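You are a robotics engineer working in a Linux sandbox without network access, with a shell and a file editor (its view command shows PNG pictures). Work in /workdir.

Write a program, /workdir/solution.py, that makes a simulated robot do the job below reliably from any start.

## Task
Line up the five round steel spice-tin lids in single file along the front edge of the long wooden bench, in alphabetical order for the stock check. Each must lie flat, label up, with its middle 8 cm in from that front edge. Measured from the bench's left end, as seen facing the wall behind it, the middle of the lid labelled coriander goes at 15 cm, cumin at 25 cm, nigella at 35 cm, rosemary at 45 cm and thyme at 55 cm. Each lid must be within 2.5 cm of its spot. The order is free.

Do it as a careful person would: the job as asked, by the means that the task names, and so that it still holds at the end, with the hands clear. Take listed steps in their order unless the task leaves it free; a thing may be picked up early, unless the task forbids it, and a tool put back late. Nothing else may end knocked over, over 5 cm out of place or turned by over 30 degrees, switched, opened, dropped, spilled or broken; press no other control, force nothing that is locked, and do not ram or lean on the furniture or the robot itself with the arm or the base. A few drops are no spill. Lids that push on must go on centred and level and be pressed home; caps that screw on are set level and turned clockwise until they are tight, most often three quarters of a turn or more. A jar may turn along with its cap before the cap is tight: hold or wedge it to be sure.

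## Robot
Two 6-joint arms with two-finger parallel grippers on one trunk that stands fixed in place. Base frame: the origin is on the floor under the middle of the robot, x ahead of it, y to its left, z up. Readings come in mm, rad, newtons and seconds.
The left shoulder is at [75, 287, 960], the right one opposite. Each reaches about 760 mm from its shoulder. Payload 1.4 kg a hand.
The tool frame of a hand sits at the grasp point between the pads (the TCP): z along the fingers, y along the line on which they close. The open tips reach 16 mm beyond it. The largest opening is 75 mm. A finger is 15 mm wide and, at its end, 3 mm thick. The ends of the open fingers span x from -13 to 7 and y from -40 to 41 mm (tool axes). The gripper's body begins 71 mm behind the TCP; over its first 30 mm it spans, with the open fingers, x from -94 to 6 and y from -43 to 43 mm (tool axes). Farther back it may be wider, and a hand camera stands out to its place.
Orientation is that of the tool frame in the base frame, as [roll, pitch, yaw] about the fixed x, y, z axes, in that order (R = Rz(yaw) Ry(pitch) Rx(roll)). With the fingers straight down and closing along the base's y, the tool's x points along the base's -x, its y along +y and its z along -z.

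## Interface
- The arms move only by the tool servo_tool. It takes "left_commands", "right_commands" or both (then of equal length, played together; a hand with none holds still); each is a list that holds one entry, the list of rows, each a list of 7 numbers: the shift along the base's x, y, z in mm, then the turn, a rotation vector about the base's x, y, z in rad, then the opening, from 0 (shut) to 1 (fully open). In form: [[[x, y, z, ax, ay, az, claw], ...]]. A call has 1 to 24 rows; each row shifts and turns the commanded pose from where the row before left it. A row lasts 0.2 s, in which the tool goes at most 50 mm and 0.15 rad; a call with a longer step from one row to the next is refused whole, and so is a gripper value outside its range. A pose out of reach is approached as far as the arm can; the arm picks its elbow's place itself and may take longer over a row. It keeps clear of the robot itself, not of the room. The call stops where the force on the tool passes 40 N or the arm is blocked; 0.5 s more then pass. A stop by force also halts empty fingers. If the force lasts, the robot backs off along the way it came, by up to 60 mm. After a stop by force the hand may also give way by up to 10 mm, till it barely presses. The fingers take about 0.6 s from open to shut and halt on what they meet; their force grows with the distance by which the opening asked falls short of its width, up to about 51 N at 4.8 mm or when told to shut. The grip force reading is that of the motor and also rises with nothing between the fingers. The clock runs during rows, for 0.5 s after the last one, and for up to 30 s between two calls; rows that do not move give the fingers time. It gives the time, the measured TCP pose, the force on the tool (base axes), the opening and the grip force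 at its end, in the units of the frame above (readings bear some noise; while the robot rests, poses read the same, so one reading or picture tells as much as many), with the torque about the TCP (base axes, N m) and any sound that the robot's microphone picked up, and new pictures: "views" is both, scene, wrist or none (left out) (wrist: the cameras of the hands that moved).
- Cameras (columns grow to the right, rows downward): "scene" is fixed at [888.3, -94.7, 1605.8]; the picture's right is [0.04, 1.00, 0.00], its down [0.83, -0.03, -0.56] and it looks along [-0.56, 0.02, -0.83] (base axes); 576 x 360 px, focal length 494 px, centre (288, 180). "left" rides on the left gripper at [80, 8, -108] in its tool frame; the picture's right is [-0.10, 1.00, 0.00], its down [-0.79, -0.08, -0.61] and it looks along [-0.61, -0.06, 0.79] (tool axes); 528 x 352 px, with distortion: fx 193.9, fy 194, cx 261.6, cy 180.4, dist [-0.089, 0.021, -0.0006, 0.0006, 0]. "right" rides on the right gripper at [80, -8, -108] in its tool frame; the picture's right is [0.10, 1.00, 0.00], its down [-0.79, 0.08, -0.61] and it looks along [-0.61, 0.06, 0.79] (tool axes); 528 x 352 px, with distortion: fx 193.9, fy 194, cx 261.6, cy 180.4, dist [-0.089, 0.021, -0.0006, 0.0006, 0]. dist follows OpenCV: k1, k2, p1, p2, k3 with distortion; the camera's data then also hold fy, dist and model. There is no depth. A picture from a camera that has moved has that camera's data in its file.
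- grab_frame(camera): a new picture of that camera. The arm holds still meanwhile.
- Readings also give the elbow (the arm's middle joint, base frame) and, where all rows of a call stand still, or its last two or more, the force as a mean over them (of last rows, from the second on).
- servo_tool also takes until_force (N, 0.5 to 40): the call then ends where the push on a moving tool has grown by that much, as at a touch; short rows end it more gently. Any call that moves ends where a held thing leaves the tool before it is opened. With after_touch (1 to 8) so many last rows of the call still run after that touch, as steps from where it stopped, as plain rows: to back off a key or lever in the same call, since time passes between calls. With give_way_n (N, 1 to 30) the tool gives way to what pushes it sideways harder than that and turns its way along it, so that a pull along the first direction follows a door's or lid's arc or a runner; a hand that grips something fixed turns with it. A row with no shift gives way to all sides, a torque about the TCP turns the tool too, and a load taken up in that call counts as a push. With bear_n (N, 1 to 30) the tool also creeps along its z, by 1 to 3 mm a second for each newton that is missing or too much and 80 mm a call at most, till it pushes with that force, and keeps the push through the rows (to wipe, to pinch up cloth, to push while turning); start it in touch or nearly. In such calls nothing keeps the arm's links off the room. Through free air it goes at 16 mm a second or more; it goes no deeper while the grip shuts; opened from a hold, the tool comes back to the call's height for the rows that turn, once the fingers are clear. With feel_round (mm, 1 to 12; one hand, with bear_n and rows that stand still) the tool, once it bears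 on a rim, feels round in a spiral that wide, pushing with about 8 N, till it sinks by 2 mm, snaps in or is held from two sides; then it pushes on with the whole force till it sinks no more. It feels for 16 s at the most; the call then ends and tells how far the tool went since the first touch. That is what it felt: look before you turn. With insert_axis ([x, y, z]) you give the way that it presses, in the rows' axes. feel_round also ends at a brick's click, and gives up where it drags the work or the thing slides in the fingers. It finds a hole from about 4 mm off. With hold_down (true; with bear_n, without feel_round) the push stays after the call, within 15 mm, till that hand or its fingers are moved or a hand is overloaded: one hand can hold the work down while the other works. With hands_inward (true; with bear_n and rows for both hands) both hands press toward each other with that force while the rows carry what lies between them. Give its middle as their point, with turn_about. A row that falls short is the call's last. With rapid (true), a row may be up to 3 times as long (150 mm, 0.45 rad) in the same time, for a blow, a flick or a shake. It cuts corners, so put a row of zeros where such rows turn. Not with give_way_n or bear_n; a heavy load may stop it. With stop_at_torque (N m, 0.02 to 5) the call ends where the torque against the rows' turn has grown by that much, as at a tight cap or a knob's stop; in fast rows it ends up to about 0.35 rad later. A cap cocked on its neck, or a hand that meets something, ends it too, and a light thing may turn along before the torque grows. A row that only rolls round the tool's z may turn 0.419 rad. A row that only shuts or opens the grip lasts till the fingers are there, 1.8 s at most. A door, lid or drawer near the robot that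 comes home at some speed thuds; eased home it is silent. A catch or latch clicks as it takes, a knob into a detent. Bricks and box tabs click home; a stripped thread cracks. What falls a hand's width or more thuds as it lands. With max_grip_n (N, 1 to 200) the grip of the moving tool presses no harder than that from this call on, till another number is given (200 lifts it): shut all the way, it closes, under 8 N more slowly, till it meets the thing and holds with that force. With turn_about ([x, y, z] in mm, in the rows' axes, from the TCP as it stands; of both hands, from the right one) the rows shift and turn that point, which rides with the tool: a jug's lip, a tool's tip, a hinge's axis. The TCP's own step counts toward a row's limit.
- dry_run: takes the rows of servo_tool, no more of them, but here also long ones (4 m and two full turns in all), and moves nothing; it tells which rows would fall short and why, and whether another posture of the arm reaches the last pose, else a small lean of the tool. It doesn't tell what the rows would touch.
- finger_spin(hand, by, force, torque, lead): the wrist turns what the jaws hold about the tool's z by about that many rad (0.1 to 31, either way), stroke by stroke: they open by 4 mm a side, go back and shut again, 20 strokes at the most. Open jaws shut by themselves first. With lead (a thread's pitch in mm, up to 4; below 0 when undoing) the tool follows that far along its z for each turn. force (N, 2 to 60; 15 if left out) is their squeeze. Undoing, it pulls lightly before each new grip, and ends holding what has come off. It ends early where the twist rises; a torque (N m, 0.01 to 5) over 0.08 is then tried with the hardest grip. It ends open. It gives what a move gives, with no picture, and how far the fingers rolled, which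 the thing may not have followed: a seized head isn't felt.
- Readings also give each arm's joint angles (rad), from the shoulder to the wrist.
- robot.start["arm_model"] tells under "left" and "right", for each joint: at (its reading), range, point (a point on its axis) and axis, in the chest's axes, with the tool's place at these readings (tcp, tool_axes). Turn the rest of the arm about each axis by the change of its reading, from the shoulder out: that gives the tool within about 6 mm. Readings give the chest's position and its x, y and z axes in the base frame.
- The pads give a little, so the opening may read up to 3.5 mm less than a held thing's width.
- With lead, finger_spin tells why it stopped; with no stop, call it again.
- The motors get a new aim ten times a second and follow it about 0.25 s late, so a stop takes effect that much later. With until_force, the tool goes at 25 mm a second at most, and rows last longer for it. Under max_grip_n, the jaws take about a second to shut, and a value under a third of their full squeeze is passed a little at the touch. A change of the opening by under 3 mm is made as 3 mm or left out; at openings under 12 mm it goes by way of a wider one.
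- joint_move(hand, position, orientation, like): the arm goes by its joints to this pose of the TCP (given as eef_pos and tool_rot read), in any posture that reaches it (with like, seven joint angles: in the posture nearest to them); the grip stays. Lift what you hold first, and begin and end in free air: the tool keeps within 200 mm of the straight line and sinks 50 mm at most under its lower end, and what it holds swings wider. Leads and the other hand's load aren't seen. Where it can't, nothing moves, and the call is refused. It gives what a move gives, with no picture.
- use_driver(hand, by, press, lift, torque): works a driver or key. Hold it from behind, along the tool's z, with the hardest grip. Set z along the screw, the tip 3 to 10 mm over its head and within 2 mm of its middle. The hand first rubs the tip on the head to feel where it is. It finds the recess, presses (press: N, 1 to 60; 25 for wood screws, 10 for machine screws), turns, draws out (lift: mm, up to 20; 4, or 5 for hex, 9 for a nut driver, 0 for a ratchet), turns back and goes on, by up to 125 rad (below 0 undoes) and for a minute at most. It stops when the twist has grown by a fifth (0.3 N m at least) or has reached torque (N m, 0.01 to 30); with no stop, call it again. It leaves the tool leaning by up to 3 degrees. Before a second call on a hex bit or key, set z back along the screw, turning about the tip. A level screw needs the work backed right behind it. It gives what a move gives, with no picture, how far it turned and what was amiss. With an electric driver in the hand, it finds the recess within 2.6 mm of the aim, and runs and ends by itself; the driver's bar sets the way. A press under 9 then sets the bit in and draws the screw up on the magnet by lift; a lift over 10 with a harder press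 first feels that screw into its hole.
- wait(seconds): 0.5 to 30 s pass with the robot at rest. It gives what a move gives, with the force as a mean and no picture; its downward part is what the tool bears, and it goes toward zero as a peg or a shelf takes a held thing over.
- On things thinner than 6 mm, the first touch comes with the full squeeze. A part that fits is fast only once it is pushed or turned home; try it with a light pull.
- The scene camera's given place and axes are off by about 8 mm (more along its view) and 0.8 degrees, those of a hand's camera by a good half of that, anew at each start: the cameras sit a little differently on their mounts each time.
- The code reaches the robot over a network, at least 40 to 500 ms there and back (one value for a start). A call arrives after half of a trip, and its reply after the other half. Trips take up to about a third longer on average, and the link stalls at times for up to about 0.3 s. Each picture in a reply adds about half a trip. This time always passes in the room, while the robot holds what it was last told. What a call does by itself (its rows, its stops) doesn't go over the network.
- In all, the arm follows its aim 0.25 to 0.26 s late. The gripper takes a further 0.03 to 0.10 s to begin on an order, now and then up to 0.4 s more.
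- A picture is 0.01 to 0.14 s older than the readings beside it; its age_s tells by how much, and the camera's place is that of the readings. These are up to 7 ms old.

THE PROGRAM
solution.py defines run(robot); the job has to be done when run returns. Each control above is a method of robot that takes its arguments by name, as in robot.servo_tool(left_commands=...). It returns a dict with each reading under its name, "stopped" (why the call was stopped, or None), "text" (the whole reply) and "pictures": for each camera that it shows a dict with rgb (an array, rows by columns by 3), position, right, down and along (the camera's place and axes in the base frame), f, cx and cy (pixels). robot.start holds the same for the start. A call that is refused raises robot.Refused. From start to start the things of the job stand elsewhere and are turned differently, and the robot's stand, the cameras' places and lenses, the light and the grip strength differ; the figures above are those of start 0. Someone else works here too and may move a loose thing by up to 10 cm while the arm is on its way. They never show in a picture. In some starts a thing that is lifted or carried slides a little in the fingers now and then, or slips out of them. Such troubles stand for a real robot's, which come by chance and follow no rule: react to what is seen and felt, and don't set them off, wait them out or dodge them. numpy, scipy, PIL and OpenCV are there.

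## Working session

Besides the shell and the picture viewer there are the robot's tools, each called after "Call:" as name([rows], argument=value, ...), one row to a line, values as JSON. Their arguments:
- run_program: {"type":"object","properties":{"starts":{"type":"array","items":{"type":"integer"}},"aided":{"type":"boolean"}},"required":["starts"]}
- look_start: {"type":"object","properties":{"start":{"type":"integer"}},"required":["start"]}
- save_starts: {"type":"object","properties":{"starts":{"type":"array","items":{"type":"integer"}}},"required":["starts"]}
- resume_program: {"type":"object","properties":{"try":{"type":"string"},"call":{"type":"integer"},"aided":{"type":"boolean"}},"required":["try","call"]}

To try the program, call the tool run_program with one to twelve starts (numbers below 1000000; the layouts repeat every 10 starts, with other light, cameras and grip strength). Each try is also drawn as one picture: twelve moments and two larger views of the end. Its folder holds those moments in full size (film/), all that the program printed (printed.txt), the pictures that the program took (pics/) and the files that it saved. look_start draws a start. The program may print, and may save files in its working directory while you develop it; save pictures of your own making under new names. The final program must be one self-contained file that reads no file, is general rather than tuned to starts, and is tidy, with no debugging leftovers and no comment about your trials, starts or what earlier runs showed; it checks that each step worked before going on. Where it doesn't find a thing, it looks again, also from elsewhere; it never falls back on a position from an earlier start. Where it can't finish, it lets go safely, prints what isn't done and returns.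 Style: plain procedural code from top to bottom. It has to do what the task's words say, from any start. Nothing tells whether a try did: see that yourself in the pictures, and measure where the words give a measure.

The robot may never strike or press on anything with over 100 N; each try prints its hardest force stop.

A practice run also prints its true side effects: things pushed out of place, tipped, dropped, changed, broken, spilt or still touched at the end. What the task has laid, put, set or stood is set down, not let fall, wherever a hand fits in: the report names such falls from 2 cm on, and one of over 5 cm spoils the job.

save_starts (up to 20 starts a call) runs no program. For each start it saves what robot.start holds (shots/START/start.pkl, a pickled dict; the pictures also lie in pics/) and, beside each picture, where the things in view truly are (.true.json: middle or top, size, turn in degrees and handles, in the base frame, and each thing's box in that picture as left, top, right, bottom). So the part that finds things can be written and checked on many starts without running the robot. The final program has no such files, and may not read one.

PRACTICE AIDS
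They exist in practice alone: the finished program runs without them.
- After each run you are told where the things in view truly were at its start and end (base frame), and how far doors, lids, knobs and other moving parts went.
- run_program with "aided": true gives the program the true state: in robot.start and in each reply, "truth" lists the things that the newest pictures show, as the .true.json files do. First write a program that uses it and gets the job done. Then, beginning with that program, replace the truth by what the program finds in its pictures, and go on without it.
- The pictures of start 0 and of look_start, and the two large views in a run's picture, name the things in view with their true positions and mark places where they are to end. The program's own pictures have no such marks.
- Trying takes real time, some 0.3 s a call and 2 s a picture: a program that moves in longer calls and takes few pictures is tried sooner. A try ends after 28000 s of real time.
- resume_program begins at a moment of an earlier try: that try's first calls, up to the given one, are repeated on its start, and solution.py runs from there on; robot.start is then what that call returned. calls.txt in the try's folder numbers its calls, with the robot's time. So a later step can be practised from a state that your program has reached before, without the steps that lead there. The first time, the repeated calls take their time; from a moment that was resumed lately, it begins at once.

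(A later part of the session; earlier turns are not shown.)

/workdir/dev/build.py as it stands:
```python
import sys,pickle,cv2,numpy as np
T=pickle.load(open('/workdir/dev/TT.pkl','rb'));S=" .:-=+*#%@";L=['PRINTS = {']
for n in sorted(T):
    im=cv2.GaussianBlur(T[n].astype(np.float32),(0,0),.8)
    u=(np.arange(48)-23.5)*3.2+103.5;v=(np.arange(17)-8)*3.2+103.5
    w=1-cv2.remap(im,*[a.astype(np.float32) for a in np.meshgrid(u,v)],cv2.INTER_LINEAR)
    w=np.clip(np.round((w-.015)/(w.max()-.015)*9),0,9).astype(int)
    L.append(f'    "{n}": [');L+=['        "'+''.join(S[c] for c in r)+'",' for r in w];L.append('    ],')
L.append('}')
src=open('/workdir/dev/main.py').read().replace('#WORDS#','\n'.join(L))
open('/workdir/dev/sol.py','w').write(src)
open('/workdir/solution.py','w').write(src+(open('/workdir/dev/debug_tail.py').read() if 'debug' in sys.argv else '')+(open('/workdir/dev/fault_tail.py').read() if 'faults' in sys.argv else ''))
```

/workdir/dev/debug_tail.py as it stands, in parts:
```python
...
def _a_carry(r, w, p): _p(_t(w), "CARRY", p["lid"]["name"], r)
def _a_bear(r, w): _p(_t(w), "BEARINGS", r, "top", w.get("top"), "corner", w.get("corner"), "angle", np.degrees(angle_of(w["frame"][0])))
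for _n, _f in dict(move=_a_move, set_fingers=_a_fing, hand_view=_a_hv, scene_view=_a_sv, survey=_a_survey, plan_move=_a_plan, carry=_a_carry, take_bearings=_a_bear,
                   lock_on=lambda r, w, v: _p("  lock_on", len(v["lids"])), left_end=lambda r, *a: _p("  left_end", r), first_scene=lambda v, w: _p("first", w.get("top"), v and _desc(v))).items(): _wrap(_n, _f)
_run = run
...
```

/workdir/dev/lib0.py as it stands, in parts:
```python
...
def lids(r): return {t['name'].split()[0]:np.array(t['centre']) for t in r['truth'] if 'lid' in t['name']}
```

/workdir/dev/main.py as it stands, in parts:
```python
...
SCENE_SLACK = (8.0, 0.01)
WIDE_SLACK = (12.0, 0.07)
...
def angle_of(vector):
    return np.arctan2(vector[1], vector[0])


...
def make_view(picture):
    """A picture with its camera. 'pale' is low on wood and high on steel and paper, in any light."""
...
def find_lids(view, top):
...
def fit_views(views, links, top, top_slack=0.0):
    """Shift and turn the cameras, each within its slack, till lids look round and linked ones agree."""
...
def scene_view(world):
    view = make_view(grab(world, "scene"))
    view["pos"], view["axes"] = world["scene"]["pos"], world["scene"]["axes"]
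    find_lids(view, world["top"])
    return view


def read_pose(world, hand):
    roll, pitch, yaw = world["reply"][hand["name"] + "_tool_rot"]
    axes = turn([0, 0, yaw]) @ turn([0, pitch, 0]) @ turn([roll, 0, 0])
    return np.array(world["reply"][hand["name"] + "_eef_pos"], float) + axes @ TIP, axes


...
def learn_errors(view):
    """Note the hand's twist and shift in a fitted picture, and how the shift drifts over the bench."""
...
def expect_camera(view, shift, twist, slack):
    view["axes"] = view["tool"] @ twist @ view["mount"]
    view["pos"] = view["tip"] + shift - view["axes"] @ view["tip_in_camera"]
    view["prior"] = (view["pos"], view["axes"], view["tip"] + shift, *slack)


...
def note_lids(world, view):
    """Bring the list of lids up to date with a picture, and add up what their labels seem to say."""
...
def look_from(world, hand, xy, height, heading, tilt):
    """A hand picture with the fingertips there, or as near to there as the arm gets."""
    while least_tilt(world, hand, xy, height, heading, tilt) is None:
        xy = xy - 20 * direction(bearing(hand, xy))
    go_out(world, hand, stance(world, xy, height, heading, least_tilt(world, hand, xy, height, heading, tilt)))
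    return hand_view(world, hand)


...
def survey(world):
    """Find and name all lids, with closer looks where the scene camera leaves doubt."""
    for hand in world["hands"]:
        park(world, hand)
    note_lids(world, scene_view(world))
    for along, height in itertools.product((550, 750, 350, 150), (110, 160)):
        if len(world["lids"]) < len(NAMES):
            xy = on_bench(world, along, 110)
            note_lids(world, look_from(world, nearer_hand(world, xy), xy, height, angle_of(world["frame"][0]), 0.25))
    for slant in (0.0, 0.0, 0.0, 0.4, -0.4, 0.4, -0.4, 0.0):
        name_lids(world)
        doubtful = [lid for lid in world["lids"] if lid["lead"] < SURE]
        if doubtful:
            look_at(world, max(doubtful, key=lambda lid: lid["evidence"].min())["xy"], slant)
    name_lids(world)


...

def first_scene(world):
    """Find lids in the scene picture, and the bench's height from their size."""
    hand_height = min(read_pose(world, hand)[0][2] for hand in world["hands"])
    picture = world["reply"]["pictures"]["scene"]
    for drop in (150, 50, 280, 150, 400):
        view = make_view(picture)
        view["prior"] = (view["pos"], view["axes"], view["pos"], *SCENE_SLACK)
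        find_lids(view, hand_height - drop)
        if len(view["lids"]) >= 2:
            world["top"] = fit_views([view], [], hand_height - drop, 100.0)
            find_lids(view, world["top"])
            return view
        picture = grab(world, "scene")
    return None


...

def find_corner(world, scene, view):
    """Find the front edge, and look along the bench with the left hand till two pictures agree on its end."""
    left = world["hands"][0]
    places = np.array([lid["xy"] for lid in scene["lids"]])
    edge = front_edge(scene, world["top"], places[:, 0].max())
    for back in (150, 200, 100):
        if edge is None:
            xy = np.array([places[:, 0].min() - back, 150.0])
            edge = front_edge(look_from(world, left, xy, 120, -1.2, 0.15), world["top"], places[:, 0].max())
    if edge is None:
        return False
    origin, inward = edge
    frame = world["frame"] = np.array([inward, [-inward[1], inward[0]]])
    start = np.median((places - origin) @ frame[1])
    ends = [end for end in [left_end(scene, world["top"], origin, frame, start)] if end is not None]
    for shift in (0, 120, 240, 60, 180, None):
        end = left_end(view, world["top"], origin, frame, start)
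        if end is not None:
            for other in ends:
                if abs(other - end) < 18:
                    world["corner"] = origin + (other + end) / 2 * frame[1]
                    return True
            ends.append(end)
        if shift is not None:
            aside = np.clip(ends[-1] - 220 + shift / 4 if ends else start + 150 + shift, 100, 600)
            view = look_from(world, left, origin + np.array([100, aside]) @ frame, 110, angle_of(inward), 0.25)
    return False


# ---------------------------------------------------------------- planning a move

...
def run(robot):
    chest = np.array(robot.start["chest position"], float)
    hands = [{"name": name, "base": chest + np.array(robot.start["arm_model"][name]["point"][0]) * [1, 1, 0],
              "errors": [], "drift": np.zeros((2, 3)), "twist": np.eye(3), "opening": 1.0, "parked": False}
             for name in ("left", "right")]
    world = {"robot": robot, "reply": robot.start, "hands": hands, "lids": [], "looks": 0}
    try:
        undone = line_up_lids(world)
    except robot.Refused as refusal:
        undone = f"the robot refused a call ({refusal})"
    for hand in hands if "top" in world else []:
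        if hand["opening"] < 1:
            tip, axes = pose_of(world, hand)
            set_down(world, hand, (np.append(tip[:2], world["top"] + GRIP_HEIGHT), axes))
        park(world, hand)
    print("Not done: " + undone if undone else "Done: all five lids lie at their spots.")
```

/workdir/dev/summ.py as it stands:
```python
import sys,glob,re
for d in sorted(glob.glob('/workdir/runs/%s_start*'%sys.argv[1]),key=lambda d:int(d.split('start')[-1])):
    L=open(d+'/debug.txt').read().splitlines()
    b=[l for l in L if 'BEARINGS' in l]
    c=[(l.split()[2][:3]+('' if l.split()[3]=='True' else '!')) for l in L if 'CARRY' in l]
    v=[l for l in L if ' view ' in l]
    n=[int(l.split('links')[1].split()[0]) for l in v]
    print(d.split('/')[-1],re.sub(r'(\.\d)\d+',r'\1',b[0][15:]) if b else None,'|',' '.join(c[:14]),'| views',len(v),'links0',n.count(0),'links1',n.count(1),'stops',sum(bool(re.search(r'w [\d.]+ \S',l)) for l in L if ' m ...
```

```bash
cd /workdir; for d in runs/011_start*; do echo "$d: $(grep -E 'FAULT|CARRY' $d/debug.txt | awk '{if($2=="CARRY") printf "%s%s ", substr($3,1,3), ($4=="True"?"":"!"); else printf "<%s> ", $3}')"; done; grep -h PLAN runs/011_start*/debug.txt | awk '{print $NF}' | sort | uniq -c; python3 dev/summ.py 011 | sed 's/.*| views/views/'; grep -c lock_on runs/011_start*/debug.txt
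```

```text
runs/011_start104: cum nig <drop> thy! thy ros <shove> ros! ros cor 
runs/011_start107: cor ros <shove> <drop> nig! nig <shove> nig! ros <drop> cum! cum nig thy 
runs/011_start110: <drop> cum! cum nig ros <shove> thy <drop> cor! ros cor 
runs/011_start111: cum <shove> <drop> thy! thy <shove> thy! thy nig ros cor cum 
runs/011_start112: cor nig <shove> thy nig <shove> nig! cum nig <drop> ros! <drop> ros! ros 
runs/011_start113: cor <shove> cum <shove> thy <shove> thy! <drop> thy! thy nig <shove> nig nig ros cum cor cum 
runs/011_start114: cum nig <shove> nig! <drop> ros! ros <shove> ros! cor ros thy nig 
runs/011_start115: cor <shove> cor! nig thy <drop> cum! ros <drop> cor! cor cum 
runs/011_start116: <drop> thy! <drop> nig! nig cum cor ros thy 
runs/011_start117: cor <shove> cum <shove> nig thy <shove> thy! thy <shove> thy! thy ros <drop> cum! cor <drop> cum! cum cor 
runs/011_start118: cum cor <shove> nig thy <shove> thy! thy <drop> cor! ros cor 
runs/011_start119: cum <shove> nig <shove> thy cor ros <shove> <drop> ros! nig <shove> ros nig cum <drop> nig! nig 
     94 19.0)
views 24 links0 0 links1 4 stops 0
views 27 links0 0 links1 5 stops 0
views 26 links0 0 links1 5 stops 0
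views 26 links0 1 links1 7 stops 0
views 28 links0 1 links1 9 stops 0
views 35 links0 0 links1 7 stops 0
views 26 links0 0 links1 1 stops 0
views 27 links0 0 links1 2 stops 0
views 24 links0 0 links1 2 stops 0
views 38 links0 0 links1 3 stops 0
views 27 links0 0 links1 2 stops 0
views 37 links0 0 links1 9 stops 0
runs/011_start104/debug.txt:2
runs/011_start107/debug.txt:2
runs/011_start110/debug.txt:2
runs/011_start111/debug.txt:2
runs/011_start112/debug.txt:2
runs/011_start113/debug.txt:2
runs/011_start114/debug.txt:2
runs/011_start115/debug.txt:2
runs/011_start116/debug.txt:2
runs/011_start117/debug.txt:2
runs/011_start118/debug.txt:2
runs/011_start119/debug.txt:2
```

View /workdir/runs/011_start117/film.png

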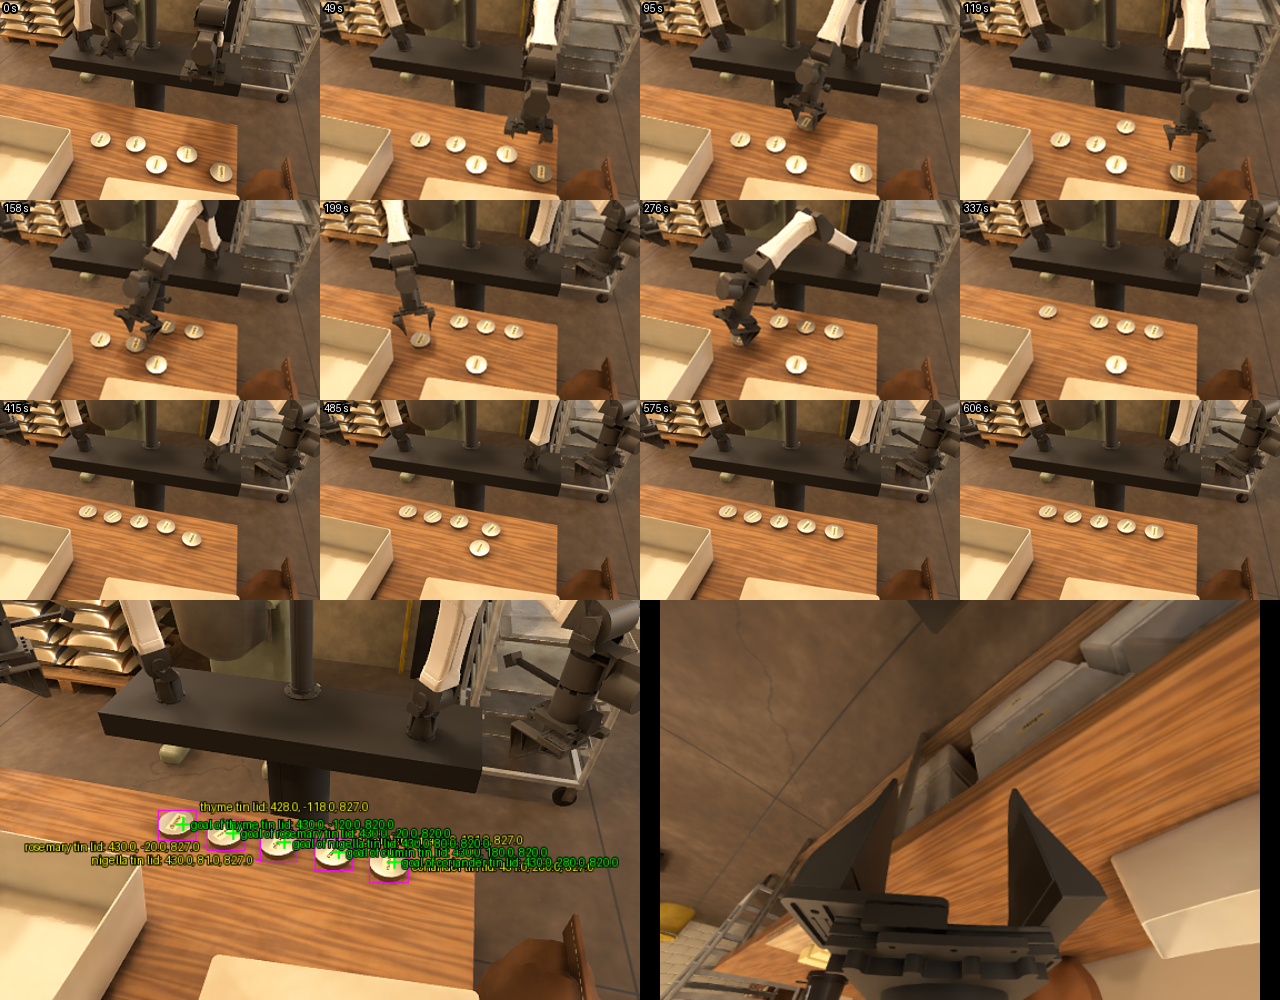

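```bash
cd /workdir; cp dev/main.py dev/main_v3.py; python3 - <<'E'
p='/workdir/dev/main.py';s=open(p).read()
a=s.index('def first_scene(');b=s.index('def find_corner(')
s=s[:a]+'''def first_look(world):
    """The picture that the map starts from: the scene camera's or else a hand's. None if none shows lids."""
    hand_height = min(read_pose(world, hand)[0][2] for hand in world["hands"])
    for drop in (150, 50, 280, 400, 150):
        world["top"] = hand_height - drop
        view = make_view(grab(world, "scene"))
        view["prior"] = (view["pos"], view["axes"], view["pos"], *SCENE_SLACK)
        find_lids(view, world["top"])
        if len(view["lids"]) >= 2:
            return view
    for outward, hand in itertools.product((0.5, 1.2, 0.0), world["hands"]):
        view = look_from(world, hand, np.array([470.0, outward * hand["base"][1]]), 150, 0.0, 0.3)
        if len(view["lids"]) >= 2:
            return view
    return None


def take_bearings(world):
    """Set up the map: the bench's height from the lids' size, both hands' errors, and the bench's corner."""
    first = world["first"] = first_look(world)
    if first is None:
        return False
    world["top"] = fit_views([first], [], world["top"], 100.0)
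    find_lids(first, world["top"])
    world["lids"] = first["lids"]
    xs, ys = np.transpose([lid["xy"] for lid in first["lids"]])
    views = []
    for hand, y in zip(world["hands"][::-1], (np.clip(ys.min() + 80, -450, 0), np.clip(ys.max() - 60, 0, 450))):
        for before, height in ((90, 115), (30, 80)):
            views.append(look_from(world, hand, np.array([np.median(xs) - before, y]), height, 0.0, 0.3))
    for view in views:
        view["hand"]["errors"] = []
        expect_camera(view, np.zeros(3), view["hand"]["twist"], WIDE_SLACK)
    world["top"] = fit_views([first] + views, [link for view in views for link in view["links"]], world["top"], 30.0)
    world["lids"] = []
    for view in [first] + views:
        find_lids(view, world["top"])
        note_lids(world, view)
        if view.get("links"):
            learn_errors(view)
    return find_corner(world, first, views[-1])


'''+s[b:]
a=s.index('def find_corner(');b=s.index('# ---------------------------------------------------------------- planning a move')
s=s[:a]+s[a:b].replace('scene','first').replace('for lid in first["lids"]]','for lid in world["lids"]]')+s[b:]
s=s.replace('''world["scene"]["pos"], world["scene"]["axes"]''','''world["first"]["pos"], world["first"]["axes"]''')
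s=s.replace('''    note_lids(world, scene_view(world))
''','''    if "hand" not in world["first"]:
        note_lids(world, scene_view(world))
''')
s=s.replace('''    except robot.Refused as refusal:
        undone = f"the robot refused a call ({refusal})"
    for hand in hands if "top" in world else []:
''','''    except (robot.Refused, ValueError, cv2.error) as trouble:
        undone = f"the row is unfinished, as a step failed ({trouble})"
    for hand in hands:
''')
open(p,'w').write(s)
d=open('/workdir/dev/debug_tail.py').read().replace('first_scene=','first_look=').replace('np.degrees(angle_of(w["frame"][0])))','"frame" in w and np.degrees(angle_of(w["frame"][0])))')
open('/workdir/dev/debug_tail.py','w').write(d)
b=open('/workdir/dev/build.py').read()
b=b.replace("if 'faults' in sys.argv else ''))","if 'faults' in sys.argv else '')+(open('/workdir/dev/blind_tail.py').read() if 'blind' in sys.argv else ''))")
open('/workdir/dev/build.py','w').write(b)
open('/workdir/dev/blind_tail.py','w').write('''

_grab0 = grab
def grab(world, camera):
    p = dict(_grab0(world, camera))
    if camera == "scene": p["rgb"] = np.full_like(p["rgb"], 60)
    return p
''')
E
python3 dev/build.py debug blind; grep -n -A28 '^def find_corner' solution.py
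```

```text
825:def find_corner(world, first, view):
826-    """Find the front edge, and look along the bench with the left hand till two pictures agree on its end."""
827-    left = world["hands"][0]
828-    places = np.array([lid["xy"] for lid in world["lids"]])
829-    edge = front_edge(first, world["top"], places[:, 0].max())
830-    for back in (150, 200, 100):
831-        if edge is None:
832-            xy = np.array([places[:, 0].min() - back, 150.0])
833-            edge = front_edge(look_from(world, left, xy, 120, -1.2, 0.15), world["top"], places[:, 0].max())
834-    if edge is None:
835-        return False
836-    origin, inward = edge
837-    frame = world["frame"] = np.array([inward, [-inward[1], inward[0]]])
838-    start = np.median((places - origin) @ frame[1])
839-    ends = [end for end in [left_end(first, world["top"], origin, frame, start)] if end is not None]
840-    for shift in (0, 120, 240, 60, 180, None):
841-        end = left_end(view, world["top"], origin, frame, start)
842-        if end is not None:
843-            for other in ends:
844-                if abs(other - end) < 18:
845-                    world["corner"] = origin + (other + end) / 2 * frame[1]
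846-                    return True
847-            ends.append(end)
848-        if shift is not None:
849-            aside = np.clip(ends[-1] - 220 + shift / 4 if ends else start + 150 + shift, 100, 600)
850-            view = look_from(world, left, origin + np.array([100, aside]) @ frame, 110, angle_of(inward), 0.25)
851-    return False
852-
853-
```

Call:
run_program(starts=[120,121,123,127,128], aided=true)

```text
start 120: the program ran to its end; ended at 287 s after 101 calls; force stops 0; side effects: none; picture: runs/012_start120/film.png
truly, at the start (base frame, mm): coriander tin lid middle [530.0, -57.0, 827.0], turned 180.0 degrees; long bench top [480.0, -450.0, 820.0], turned 180.0 degrees; cumin tin lid middle [570.0, 53.0, 827.0], turned 180.0 degrees; nigella tin lid middle [530.0, -227.0, 827.0], turned 180.0 degrees; rosemary tin lid middle [590.0, -142.0, 827.0], turned 180.0 degrees; thyme tin lid middle [540.0, -347.0, 827.0], turned 180.0 degrees
truly, at the end (base frame, mm): coriander tin lid middle [530.0, -57.0, 827.0], turned 180.0 degrees; long bench top [480.0, -450.0, 820.0], turned 180.0 degrees; cumin tin lid middle [570.0, 53.0, 827.0], turned 180.0 degrees; nigella tin lid middle [530.0, -227.0, 827.0], turned 180.0 degrees; rosemary tin lid middle [657.0, -71.0, 827.0], turned -177.0 degrees; thyme tin lid middle [540.0, -347.0, 827.0], turned 180.0 degrees
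Not done: not at their spots: coriander, cumin, nigella, thyme

start 121: the program ran to its end; ended at 157 s after 43 calls; force stops 0; side effects: none; picture: runs/012_start121/film.png
truly, at the start (base frame, mm): coriander tin lid middle [580.0, 79.0, 827.0], turned 180.0 degrees; long bench top [530.0, -450.0, 820.0], turned 180.0 degrees; cumin tin lid middle [620.0, 189.0, 827.0], turned 180.0 degrees; nigella tin lid middle [580.0, -91.0, 827.0], turned 180.0 degrees; rosemary tin lid middle [640.0, -6.0, 827.0], turned 180.0 degrees; thyme tin lid middle [590.0, -211.0, 827.0], turned 180.0 degrees
truly, at the end (base frame, mm): coriander tin lid middle [580.0, 79.0, 827.0], turned 180.0 degrees; long bench top [530.0, -450.0, 820.0], turned 180.0 degrees; cumin tin lid middle [620.0, 189.0, 827.0], turned 180.0 degrees; nigella tin lid middle [580.0, -91.0, 827.0], turned 180.0 degrees; rosemary tin lid middle [640.0, -6.0, 827.0], turned 180.0 degrees; thyme tin lid middle [590.0, -211.0, 827.0], turned 180.0 degrees
Not done: not at their spots: coriander, cumin, nigella, rosemary, thyme

start 123: the program ran to its end; ended at 371 s after 144 calls; force stops 0; side effects: white tub was pushed out of place; picture: runs/012_start123/film.png
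truly, at the start (base frame, mm): coriander tin lid middle [530.0, 193.0, 827.0], turned 180.0 degrees; long bench top [480.0, -400.0, 820.0], turned 180.0 degrees; cumin tin lid middle [570.0, 303.0, 827.0], turned 180.0 degrees; nigella tin lid middle [530.0, 23.0, 827.0], turned 180.0 degrees; rosemary tin lid middle [590.0, 108.0, 827.0], turned 180.0 degrees; thyme tin lid middle [540.0, -97.0, 827.0], turned 180.0 degrees
truly, at the end (base frame, mm): coriander tin lid middle [530.0, 193.0, 827.0], turned 180.0 degrees; long bench top [480.0, -400.0, 820.0], turned 180.0 degrees; cumin tin lid middle [570.0, 303.0, 827.0], turned 180.0 degrees; nigella tin lid middle [530.0, 23.0, 827.0], turned 180.0 degrees; rosemary tin lid middle [660.0, -28.0, 827.0], turned 166.0 degrees; thyme tin lid middle [540.0, -97.0, 827.0], turned 180.0 degrees
Not done: not at their spots: coriander, cumin, nigella, thyme

start 127: the program ran to its end; ended at 163 s after 43 calls; force stops 0; side effects: white tub was pushed out of place; picture: runs/012_start127/film.png
truly, at the start (base frame, mm): coriander tin lid middle [530.0, 270.0, 827.0], turned 180.0 degrees; long bench top [480.0, -400.0, 820.0], turned 180.0 degrees; cumin tin lid middle [570.0, 380.0, 827.0], turned 180.0 degrees; nigella tin lid middle [530.0, 100.0, 827.0], turned 180.0 degrees; rosemary tin lid middle [590.0, 185.0, 827.0], turned 180.0 degrees; thyme tin lid middle [540.0, -20.0, 827.0], turned 180.0 degrees
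truly, at the end (base frame, mm): coriander tin lid middle [530.0, 270.0, 827.0], turned 180.0 degrees; long bench top [480.0, -400.0, 820.0], turned 180.0 degrees; cumin tin lid middle [570.0, 380.0, 827.0], turned 180.0 degrees; nigella tin lid middle [530.0, 100.0, 827.0], turned 180.0 degrees; rosemary tin lid middle [590.0, 185.0, 827.0], turned 180.0 degrees; thyme tin lid middle [540.0, -20.0, 827.0], turned 180.0 degrees
Not done: not at their spots: coriander, cumin, nigella, rosemary, thyme

start 128: the program ran to its end; ended at 412 s after 165 calls; force stops 1, the hardest at 40 N; side effects: none; picture: runs/012_start128/film.png
truly, at the start (base frame, mm): coriander tin lid middle [530.0, -125.0, 827.0], turned 180.0 degrees; long bench top [480.0, -500.0, 820.0], turned 180.0 degrees; cumin tin lid middle [570.0, -15.0, 827.0], turned 180.0 degrees; nigella tin lid middle [530.0, -295.0, 827.0], turned 180.0 degrees; rosemary tin lid middle [590.0, -210.0, 827.0], turned 180.0 degrees; thyme tin lid middle [540.0, -415.0, 827.0], turned 180.0 degrees
truly, at the end (base frame, mm): coriander tin lid middle [427.0, 250.0, 827.0], turned -151.0 degrees; long bench top [480.0, -500.0, 820.0], turned 180.0 degrees; cumin tin lid middle [440.0, 128.0, 827.0], turned -160.0 degrees; nigella tin lid middle [444.0, 26.0, 827.0], turned -140.0 degrees; rosemary tin lid middle [445.0, -75.0, 827.0], turned -163.0 degrees; thyme tin lid middle [447.0, -176.0, 827.0], turned -143.0 degrees
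Done: all five lids lie at their spots.
```

```bash
cd /workdir; for s in 120 121 123 127 128; do echo == $s; sed '/BEARINGS/q' runs/012_start$s/debug.txt | grep -vE 'lock_on|move [lr] [4-9] \[ ?234' | cut -c1-250; done; grep -E 'SURVEY|stopped' runs/012_start128/debug.txt | cut -c1-200
```

```text
== 120
  7.7    move l 1 [470. 150. 150.] err [-5.3 -1.6  1.3] F [-5.4, 2.2, -2.9] w 74.9 
  7.7   view l links 0 shift [0. 0. 0.] twist [0. 0. 0.] tipcam [ -4.3 -12.5 134.4] cor(526,-54|0.42 0.97 0.93) ros(583,-138|0.29 0.93 0.90) cum(568,56|0.45 0.96 0.93) nig(523,-223|0.29 0.94 0.90)
first 823.6423080391306 cor(526,-54|0.42 0.97 0.93) ros(583,-138|0.29 0.93 0.90) cum(568,56|0.45 0.96 0.93) nig(523,-223|0.29 0.94 0.90)
 28.5    move r 4 [ 457.5 -143.   115. ] err [-1.3 -2.   1.5] F [-3.9, -1.5, -1.8] w 74.9 
 28.5   view r links 4 shift [-5.1  9.2 -0. ] twist [ 0.8 -2.  -3.7] tipcam [ -0.6 -18.7 146.8] thy(530,-344|0.43 0.98 0.87) cum(568,56|0.32 0.96 0.93) nig(523,-223|0.53 0.97 0.88) ros(584,-139|0.39 0.96 0.94) cor(526,-53|0.48 0.97 0.93)
 42.5    move r 1 [ 517.5 -143.    80. ] err [0.1 1.4 1.9] F [-5.8, -2.0, -1.4] w 74.9 
 42.5   view r links 4 shift [-6.7  7.  -1.5] twist [ 1.  -2.3 -3.8] tipcam [ -0.7 -18.7 146.9] cor(526,-53|0.69 0.99 0.92) thy(530,-344|0.57 0.98 0.83) cum(568,56|0.41 0.96 0.89) ros(584,-140|0.55 0.98 0.95) nig(523,-223|0.78 0.97 0.81)
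 54.6    move l 5 [457.5   0.  115. ] err [ 2.8 -0.9  9. ] F [3.7, -2.6, 3.4] w 74.9 
 54.6   view l links 4 shift [-3.6  2.6 -6. ] twist [ 2.1  0.4 -0.8] tipcam [ -4.2 -12.5 134.6] nig(523,-223|0.38 0.95 0.90) cor(527,-54|0.54 0.92 0.91) thy(530,-342|0.28 0.93 0.91) cum(568,56|0.45 0.93 0.86) ros(583,-138|0.35 0.95 0.92)
 66.0    move l 1 [517.5   0.   80. ] err [-3.3 -0.9 -1.9] F [-5.7, 4.8, -0.3] w 74.9 
 66.0   view l links 4 shift [-5.2  0.6 -5.5] twist [ 2.3 -0.1 -0.8] tipcam [ -4.2 -12.5 134.5] ros(584,-139|0.39 0.97 0.93) cor(527,-54|0.74 0.98 0.93) cum(568,56|0.55 0.97 0.86) nig(523,-223|0.44 0.96 0.86)
  left_end 378.5810594230607
  left_end 375.5810594230607
 66.0 BEARINGS True top 813.9959479111595 corner [577.2 377.1] angle -0.6788710160346539
== 121
  8.7    move l 1 [470.  150.1 150. ] err [-2.5 -0.4  0.3] F [-6.0, 1.6, -2.4] w 75.1 
  8.7   view l links 0 shift [0. 0. 0.] twist [0. 0. 0.] tipcam [  4.4 -19.8 139.9] thy(595,-212|0.27 0.93 0.92) nig(584,-92|0.34 0.92 0.91) cum(622,189|0.39 0.95 0.90) cor(583,79|0.44 0.95 0.92) ros(641,-6|0.32 0.90 0.88)
first 824.2652204375222 thy(595,-212|0.27 0.93 0.92) nig(584,-92|0.34 0.92 0.91) cum(622,189|0.39 0.95 0.90) cor(583,79|0.44 0.95 0.92) ros(641,-6|0.32 0.90 0.88)
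 35.0    move r 4 [ 504.4 -132.1  115. ] err [-2.1 -1.1  3.2] F [1.5, 0.1, 0.8] w 75.1 
 35.0   view r links 4 shift [ 3.2 -2.2 -1.6] twist [ 0.5 -0.  -2.2] tipcam [  1.3 -18.5 136.2] nig(584,-92|0.54 0.97 0.88) cor(583,79|0.38 0.96 0.94) cum(622,190|0.26 0.93 0.91) thy(594,-213|0.51 0.95 0.85)
 45.5    move r 1 [ 564.4 -132.1   80. ] err [-0.7  1.7 -1. ] F [-13.1, -4.7, -3.3] w 75.1 
 45.5   view r links 5 shift [ 1.4 -0.6 -1.2] twist [ 0.5 -0.2 -2.4] tipcam [  1.5 -18.1 135.6] cor(583,79|0.47 0.98 0.92) nig(584,-92|0.77 0.97 0.79) thy(594,-213|0.69 0.97 0.80) ros(643,-7|0.43 0.97 0.92) cor(621,189|0.29 0.90 0.90)
 57.1    move l 4 [504.4 129.2 115. ] err [-1.2  0.2  2.2] F [-7.8, 2.8, -3.0] w 75.1 
 57.1   view l links 5 shift [ 1.5  2.6 -2.6] twist [-1.2  1.1  0.4] tipcam [  4.4 -19.8 140. ] nig(584,-92|0.38 0.96 0.89) thy(594,-213|0.28 0.94 0.91) cor(583,78|0.53 0.94 0.93) cum(622,188|0.44 0.96 0.89) ros(641,-6|0.35 0.90 0.87)
 69.5    move l 1 [564.4 129.2  80. ] err [ 1.7 -2.4 -1. ] F [-7.0, 1.3, -1.5] w 75.1 
 69.5   view l links 4 shift [-1.1  0.4 -3. ] twist [-1.4  1.3  0.7] tipcam [  4.4 -19.8 140. ] cor(583,78|0.76 0.98 0.92) ros(642,-7|0.43 0.97 0.94) nig(583,-93|0.46 0.97 0.86) cum(622,189|0.57 0.90 0.84)
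  left_end 378.54180744273697
  left_end 378.54180744273697
 69.5 BEARINGS True top 817.027171573812 corner [622.8 378.5] angle 0.45542602073764593
== 123
  8.3    move l 1 [470.  150.1 150. ] err [-2.2  2.   1.4] F [0.8, -1.2, 1.2] w 74.9 
  8.3   view l links 0 shift [0. 0. 0.] twist [0. 0. 0.] tipcam [ -3.9 -20.  135.5] cor(532,197|0.60 0.99 0.96) nig(528,26|0.52 0.97 0.88) thy(534,-94|0.39 0.95 0.89) cum(575,306|0.44 0.94 0.90) ros(589,110|0.44 0.92 0.90)
first 823.6213090220695 cor(532,197|0.60 0.99 0.96) nig(528,26|0.52 0.97 0.88) thy(534,-94|0.39 0.95 0.89) cum(575,306|0.44 0.94 0.90) ros(589,110|0.44 0.92 0.90)
 33.0    move r 5 [444.1 -14.  115. ] err [-0.4 -0.2  2.4] F [-6.6, -5.2, -2.6] w 74.9 
 33.0   view r links 3 shift [-4.5 -4.7 -9.7] twist [ 0.5  3.2 -0. ] tipcam [  2.4 -19.2 138.2] nig(528,25|0.51 0.98 0.88) cor(533,197|0.37 0.94 0.89) cum(575,306|0.26 0.92 0.91)
 42.6    move r 1 [504.1 -14.   80. ] err [-2.   3.  -1.9] F [-9.8, -5.9, -2.4] w 74.9 
 42.6   view r links 5 shift [ -7.2  -3.5 -10.9] twist [ 0.7  3.1 -0.5] tipcam [  2.5 -19.3 137.9] thy(534,-94|0.67 0.97 0.83) nig(528,26|0.72 0.97 0.80) cor(532,197|0.43 0.95 0.92) cum(575,306|0.27 0.92 0.90) ros(590,109|0.40 0.95 0.92)
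 52.8    move l 4 [444.1 245.5 115. ] err [-4.6  1.1  1.1] F [-4.0, 0.0, -0.8] w 74.9 
 52.8   view l links 4 shift [2.5 3.5 1.9] twist [-0.2 -2.6  0.2] tipcam [ -3.9 -20.1 135.5] cor(532,197|0.50 0.97 0.95) nig(528,26|0.36 0.95 0.90) thy(534,-94|0.27 0.92 0.91) cum(575,306|0.41 0.94 0.87)
 63.5    move l 1 [504.1 245.5  80. ] err [ 2.4 -2.   2.1] F [-4.9, 0.8, -0.3] w 74.9 
 63.5   view l links 3 shift [1.6 0.9 0.5] twist [-0.3 -2.7  0.4] tipcam [ -3.9 -20.  135.5] nig(528,26|0.47 0.97 0.86) cor(532,197|0.74 0.96 0.90) ros(590,110|0.43 0.98 0.94)
  left_end 433.18161837515726
  left_end 433.18161837515726
 63.5 BEARINGS True top 815.3404864174948 corner [579.8 433.1] angle -0.8627434858187607
== 127
 12.0    move l 1 [470. 150. 150.] err [-1.3  2.9  2.5] F [-5.9, 2.9, -2.1] w 75.1 
 12.0   view l links 0 shift [0. 0. 0.] twist [0. 0. 0.] tipcam [  3.3 -17.5 143.8] cor(529,273|0.54 0.97 0.93) thy(543,-16|0.43 0.96 0.86) cum(567,383|0.39 0.96 0.90) nig(531,103|0.56 0.97 0.88) ros(590,189|0.43 0.96 0.94)
first 823.0290255440691 cor(529,273|0.54 0.97 0.93) thy(543,-16|0.43 0.96 0.86) cum(567,383|0.39 0.96 0.90) nig(531,103|0.56 0.97 0.88) ros(590,189|0.43 0.96 0.94)
 37.3    move r 5 [453.   0. 115.] err [0.3 0.1 2.5] F [-7.3, -4.8, -2.2] w 75.1 
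 37.3   view r links 4 shift [ 3.4 -2.9 -5.7] twist [ 0.2  0.5 -3. ] tipcam [  4.6 -15.7 129.8] thy(543,-17|0.55 0.97 0.86) cor(529,274|0.33 0.94 0.90) ros(590,189|0.32 0.95 0.92) nig(531,103|0.50 0.94 0.85)
 49.7    move r 1 [513.   0.  80.] err [-1.6  2.7 -2.9] F [4.6, 3.8, 1.2] w 75.1 
 49.7   view r links 4 shift [ 0.7 -0.3 -6.6] twist [ 0.3  0.6 -3.2] tipcam [  4.6 -15.7 129.9] nig(531,103|0.64 0.98 0.82) thy(543,-17|0.72 0.97 0.82) ros(590,189|0.34 0.95 0.90) cor(529,273|0.38 0.90 0.85)
 60.2    move l 3 [453.  323.1 115. ] err [-7.2  2.1 -0.6] F [-4.7, -0.2, -1.7] w 75.1 
 60.2   view l links 5 shift [-3.3  1.8  0. ] twist [-0.8 -2.6  0.3] tipcam [  3.3 -17.5 143.6] nig(532,103|0.35 0.93 0.85) cor(529,273|0.49 0.97 0.95) thy(544,-17|0.26 0.92 0.91) cum(567,383|0.40 0.96 0.91) ros(587,189|0.32 0.84 0.82)
 73.8    move l 1 [513.  323.1  80. ] err [5.  3.4 2.1] F [-0.9, 0.8, 0.5] w 75.1 
 73.8   view l links 4 shift [-4.   4.2  0.3] twist [-1.  -2.4  0.1] tipcam [  3.4 -17.5 143.8] cor(529,273|0.77 0.97 0.91) ros(590,189|0.43 0.96 0.92) nig(531,103|0.47 0.95 0.86) cum(567,383|0.61 0.98 0.85)
  left_end 430.12687987623815
  left_end 433.12687987623815
 73.8 BEARINGS True top 816.6835646358081 corner [570.1 431.6] angle 0.6664849860604777
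== 128
  7.8    move l 1 [470. 150. 150.] err [-2.9 -0.3  1.7] F [-6.6, 2.6, -2.9] w 74.9 
  7.8   view l links 0 shift [0. 0. 0.] twist [0. 0. 0.] tipcam [ -3.4 -12.4 143.8] cor(535,2|0.46 0.81 0.72)
 26.9    move r 4 [ 470. -150.  150.] err [-1.2  0.3  2.8] F [-9.0, -4.2, -6.3] w 74.9 
 26.9   view r links 0 shift [0. 0. 0.] twist [0. 0. 0.] tipcam [ -6.  -17.9 146.5] cum(570,-13|0.42 0.97 0.94) cor(529,-122|0.58 0.98 0.96) thy(533,-410|0.41 0.97 0.89) ros(586,-207|0.43 0.97 0.94) nig(526,-291|0.51 0.98 0.90)
first 824.658749427727 cum(570,-13|0.42 0.97 0.94) cor(529,-122|0.58 0.98 0.96) thy(533,-410|0.41 0.97 0.89) ros(586,-207|0.43 0.97 0.94) nig(526,-291|0.51 0.98 0.90)
 43.5    move r 1 [ 443.2 -330.4  115. ] err [ 1.7  0.1 -6.5] F [3.5, -0.4, 1.0] w 74.9 
 43.5   view r links 3 shift [-4.7  7.3 -1.2] twist [ 1.2  3.5 -0.7] tipcam [ -6.1 -17.8 146.2] cor(529,-122|0.40 0.95 0.92) cum(570,-14|0.28 0.93 0.91) nig(526,-291|0.52 0.97 0.89)
 53.2    move r 1 [ 503.2 -330.4   80. ] err [0.9 1.  4.4] F [2.0, 0.0, 0.7] w 74.9 
 53.2   view r links 5 shift [-7.9  7.1 -0.7] twist [ 1.4  3.5 -0.5] tipcam [ -6.1 -17.8 146. ] ros(586,-208|0.43 0.98 0.96) cor(529,-121|0.46 0.97 0.92) nig(526,-291|0.72 0.98 0.84) thy(533,-411|0.65 0.98 0.85) cum(570,-13|0.30 0.92 0.91)
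 59.0    move r 3 [ 234.2 -479.3  150. ] err [ 0.5 -0.5 -0.7] F [-1.2, 1.6, -0.8] w 74.9 
 64.4    move l 5 [443.2   0.  115. ] err [0.2 1.4 3.9] F [-6.9, 6.2, -2.7] w 74.9 
 64.4   view l links 2 shift [10.9 -9.8 15.6] twist [-4.5  6.5 -7.6] tipcam [ -3.4 -12.5 144. ] cum(570,-14|0.42 0.94 0.93) cor(529,-122|0.47 0.88 0.83)
 74.0    move l 1 [503.2   0.   80. ] err [-0.7 -0.1 -7.3] F [3.5, -3.1, 1.0] w 74.9 
 74.0   view l links 1 shift [-2.1 -3.7  5.7] twist [-1.8  3.2 -8.8] tipcam [ -3.4 -12.5 143.9] cum(571,-14|0.48 0.97 0.93)
 87.6    move l 1 [383.5 150.  120. ] err [2.5 1.3 0.1] F [4.6, -2.8, 0.9] w 74.9 
 87.6   view l links 0 shift [-2.1 -2.5  2.1] twist [-0.8  2.6 -8.8] tipcam [ -3.6 -13.  144.7] 
  left_end None
  left_end None
 94.8    move l 1 [457.3 103.7 110. ] err [-2.5  2.7  5.5] F [-8.8, 3.9, -2.5] w 74.9 
 94.8   view l links 1 shift [  1.4 -17.7  16.2] twist [-6.4  3.  -6.9] tipcam [ -3.6 -13.  144.6] cor(568,-12|0.41 0.87 0.86)
  left_end 374.0533729536966
 98.2    move l 1 [454.1 187.7 110. ] err [ 0.4 -1.  -6.1] F [1.5, -1.5, -0.6] w 74.9 
 98.2   view l links 0 shift [  0.8 -20.8  18.8] twist [-6.4  3.  -6.9] tipcam [ -3.4 -12.5 144.1] 
  left_end -194.44662704630338
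111.4    move l 1 [457.3 103.7 110. ] err [-3.  -1.3  5.8] F [-1.7, 0.5, -0.3] w 74.9 
111.4   view l links 0 shift [  1.4 -18.2  16.6] twist [-6.4  3.  -6.9] tipcam [ -3.4 -12.5 144.1] 
  left_end 378.5533729536966
111.4 BEARINGS True top 817.5760867475564 corner [347. 376.] angle 2.1557247195980174
129.8 SURVEY cum(569,-13 miss 194 lead 4.1) cor(533,-124 miss 367 lead 3.6) nig(538,-289 miss 333 lead 7.6) thy(538,-410 miss 256 lead 5.6) ros(588,-207 miss 198 lead 3.6)
163.8 SURVEY cum(437,129 miss 0 lead 8.4) cor(530,-123 miss 366 lead 8.5) ros(589,-207 miss 199 lead 8.5) nig(538,-289 miss 333 lead 8.1) thy(538,-410 miss 256 lead 8.1)
199.1 SURVEY cor(531,-120 miss 363 lead 9.0) nig(441,29 miss 1 lead 13.4) thy(540,-411 miss 258 lead 11.2) ros(589,-207 miss 199 lead 9.0) cum(437,129 miss 0 lead 9.2)
228.3 SURVEY thy(448,-170 miss 1 lead 14.1) ros(589,-206 miss 199 lead 9.0) cor(531,-120 miss 363 lead 9.0) nig(441,29 miss 1 lead 13.4) cum(437,129 miss 0 lead 9.2)
279.2    move l 1 [423.6 230.9  10.7] err [18.3  1.1 18.9] F [-1.1, 0.8, 2.5] w 62.8 stopped in row 4 (left hand): the force on the tool passed its limit at 40 N (the readings are from after the stop)
285.0 SURVEY thy(449,-171 miss 1 lead 15.7) cor(448,227 miss 15 lead 9.1) ros(589,-206 miss 199 lead 9.1) nig(441,29 miss 1 lead 13.4) cum(437,129 miss 0 lead 9.2)
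340.9 SURVEY cor(433,227 miss 2 lead 9.7) cum(445,108 miss 23 lead 9.2) thy(449,-171 miss 1 lead 15.7) ros(589,-206 miss 199 lead 9.2) nig(441,29 miss 1 lead 13.4)
372.9 SURVEY ros(445,-70 miss 1 lead 11.3) cor(433,227 miss 2 lead 11.3) cum(445,108 miss 23 lead 12.7) thy(449,-171 miss 1 lead 15.9) nig(441,29 miss 1 lead 13.4)
386.6 SURVEY cum(437,131 miss 2 lead 13.9) nig(441,29 miss 1 lead 17.6) ros(445,-70 miss 1 lead 11.3) cor(433,227 miss 2 lead 11.3) thy(449,-171 miss 1 lead 17.3)
412.2 SURVEY nig(447,29 miss 7 lead 21.2) cum(444,131 miss 8 lead 16.2) ros(447,-71 miss 3 lead 12.4) thy(448,-171 miss 0 lead 21.1) cor(433,227 miss 2 lead 12.4)
```

```bash
cd /workdir; ls runs/012_start128/pics/*left.png | head -9; python3 - <<'E'
import cv2,glob,numpy as np
fs=sorted(glob.glob('/workdir/runs/012_start128/pics/*left.png'))[1:10]
ims=[cv2.putText(cv2.imread(f),f.split('/')[-1],(5,20),0,.6,(0,255,0),2) for f in fs]
cv2.imwrite('/workdir/dev/o.png',np.vstack([np.hstack(ims[i:i+3]) for i in (0,3,6)]))
E
grep -E 'view l' runs/012_start128/debug.txt | cut -c1-250 | tail -22
```

```text
runs/012_start128/pics/000_left.png
runs/012_start128/pics/009_left.png
runs/012_start128/pics/024_left.png
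runs/012_start128/pics/027_left.png
runs/012_start128/pics/030_left.png
runs/012_start128/pics/033_left.png
runs/012_start128/pics/035_left.png
runs/012_start128/pics/038_left.png
runs/012_start128/pics/099_left.png
  7.8   view l links 0 shift [0. 0. 0.] twist [0. 0. 0.] tipcam [ -3.4 -12.4 143.8] cor(535,2|0.46 0.81 0.72)
 64.4   view l links 2 shift [10.9 -9.8 15.6] twist [-4.5  6.5 -7.6] tipcam [ -3.4 -12.5 144. ] cum(570,-14|0.42 0.94 0.93) cor(529,-122|0.47 0.88 0.83)
 74.0   view l links 1 shift [-2.1 -3.7  5.7] twist [-1.8  3.2 -8.8] tipcam [ -3.4 -12.5 143.9] cum(571,-14|0.48 0.97 0.93)
 87.6   view l links 0 shift [-2.1 -2.5  2.1] twist [-0.8  2.6 -8.8] tipcam [ -3.6 -13.  144.7] 
 94.8   view l links 1 shift [  1.4 -17.7  16.2] twist [-6.4  3.  -6.9] tipcam [ -3.6 -13.  144.6] cor(568,-12|0.41 0.87 0.86)
 98.2   view l links 0 shift [  0.8 -20.8  18.8] twist [-6.4  3.  -6.9] tipcam [ -3.4 -12.5 144.1] 
111.4   view l links 0 shift [  1.4 -18.2  16.6] twist [-6.4  3.  -6.9] tipcam [ -3.4 -12.5 144.1] 
235.1   view l links 2 shift [-3.6 10.9  0.4] twist [-0.2  2.2 -6.7] tipcam [ -3.4 -12.5 144.2] thy(448,-170|0.39 0.93 0.89) ros(531,-120|0.38 0.88 0.86)
250.1   view l links 2 shift [-4.2 11.1 -4.6] twist [ 0.2  2.6 -6.6] tipcam [ -3.6 -13.  144.5] thy(449,-171|0.46 0.94 0.85) cor(531,-120|0.43 0.91 0.89)
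289.0   view l links 0 shift [  4.1 -24.   17.9] twist [ 0.2  2.6 -6.6] tipcam [ -3.7 -13.  144.5] cor(449,228|0.45 0.95 0.92) cum(445,107|0.31 0.84 0.82)
298.4   view l links 1 shift [  3.4 -23.    0.8] twist [ 0.3  1.6 -6.8] tipcam [ -3.6 -13.  144.8] cor(449,228|0.38 0.88 0.88)
313.0   view l links 2 shift [  4.1 -23.8   0.2] twist [ 0.6  1.1 -7.1] tipcam [ -3.6 -13.  144.8] cor(449,228|0.49 0.91 0.91) cum(445,107|0.32 0.78 0.76)
321.7   view l links 2 shift [  4.9 -24.3  -0. ] twist [ 0.7  0.8 -7. ] tipcam [ -3.6 -13.  144.8] cor(449,228|0.49 0.91 0.90) cum(445,108|0.31 0.79 0.76)
390.6   view l links 1 shift [  5.2 -22.9  -0.3] twist [ 1.   0.8 -7.1] tipcam [ -3.6 -13.  144.7] cor(433,227|0.80 0.96 0.92) nig(449,7|0.37 0.87 0.86)
394.9   view l links 1 shift [  2.3 -18.6  -2.6] twist [ 0.5  1.  -6.8] tipcam [ -3.6 -13.  144.8] cum(446,108|0.93 0.97 0.85) nig(449,8|0.64 0.93 0.87)
```

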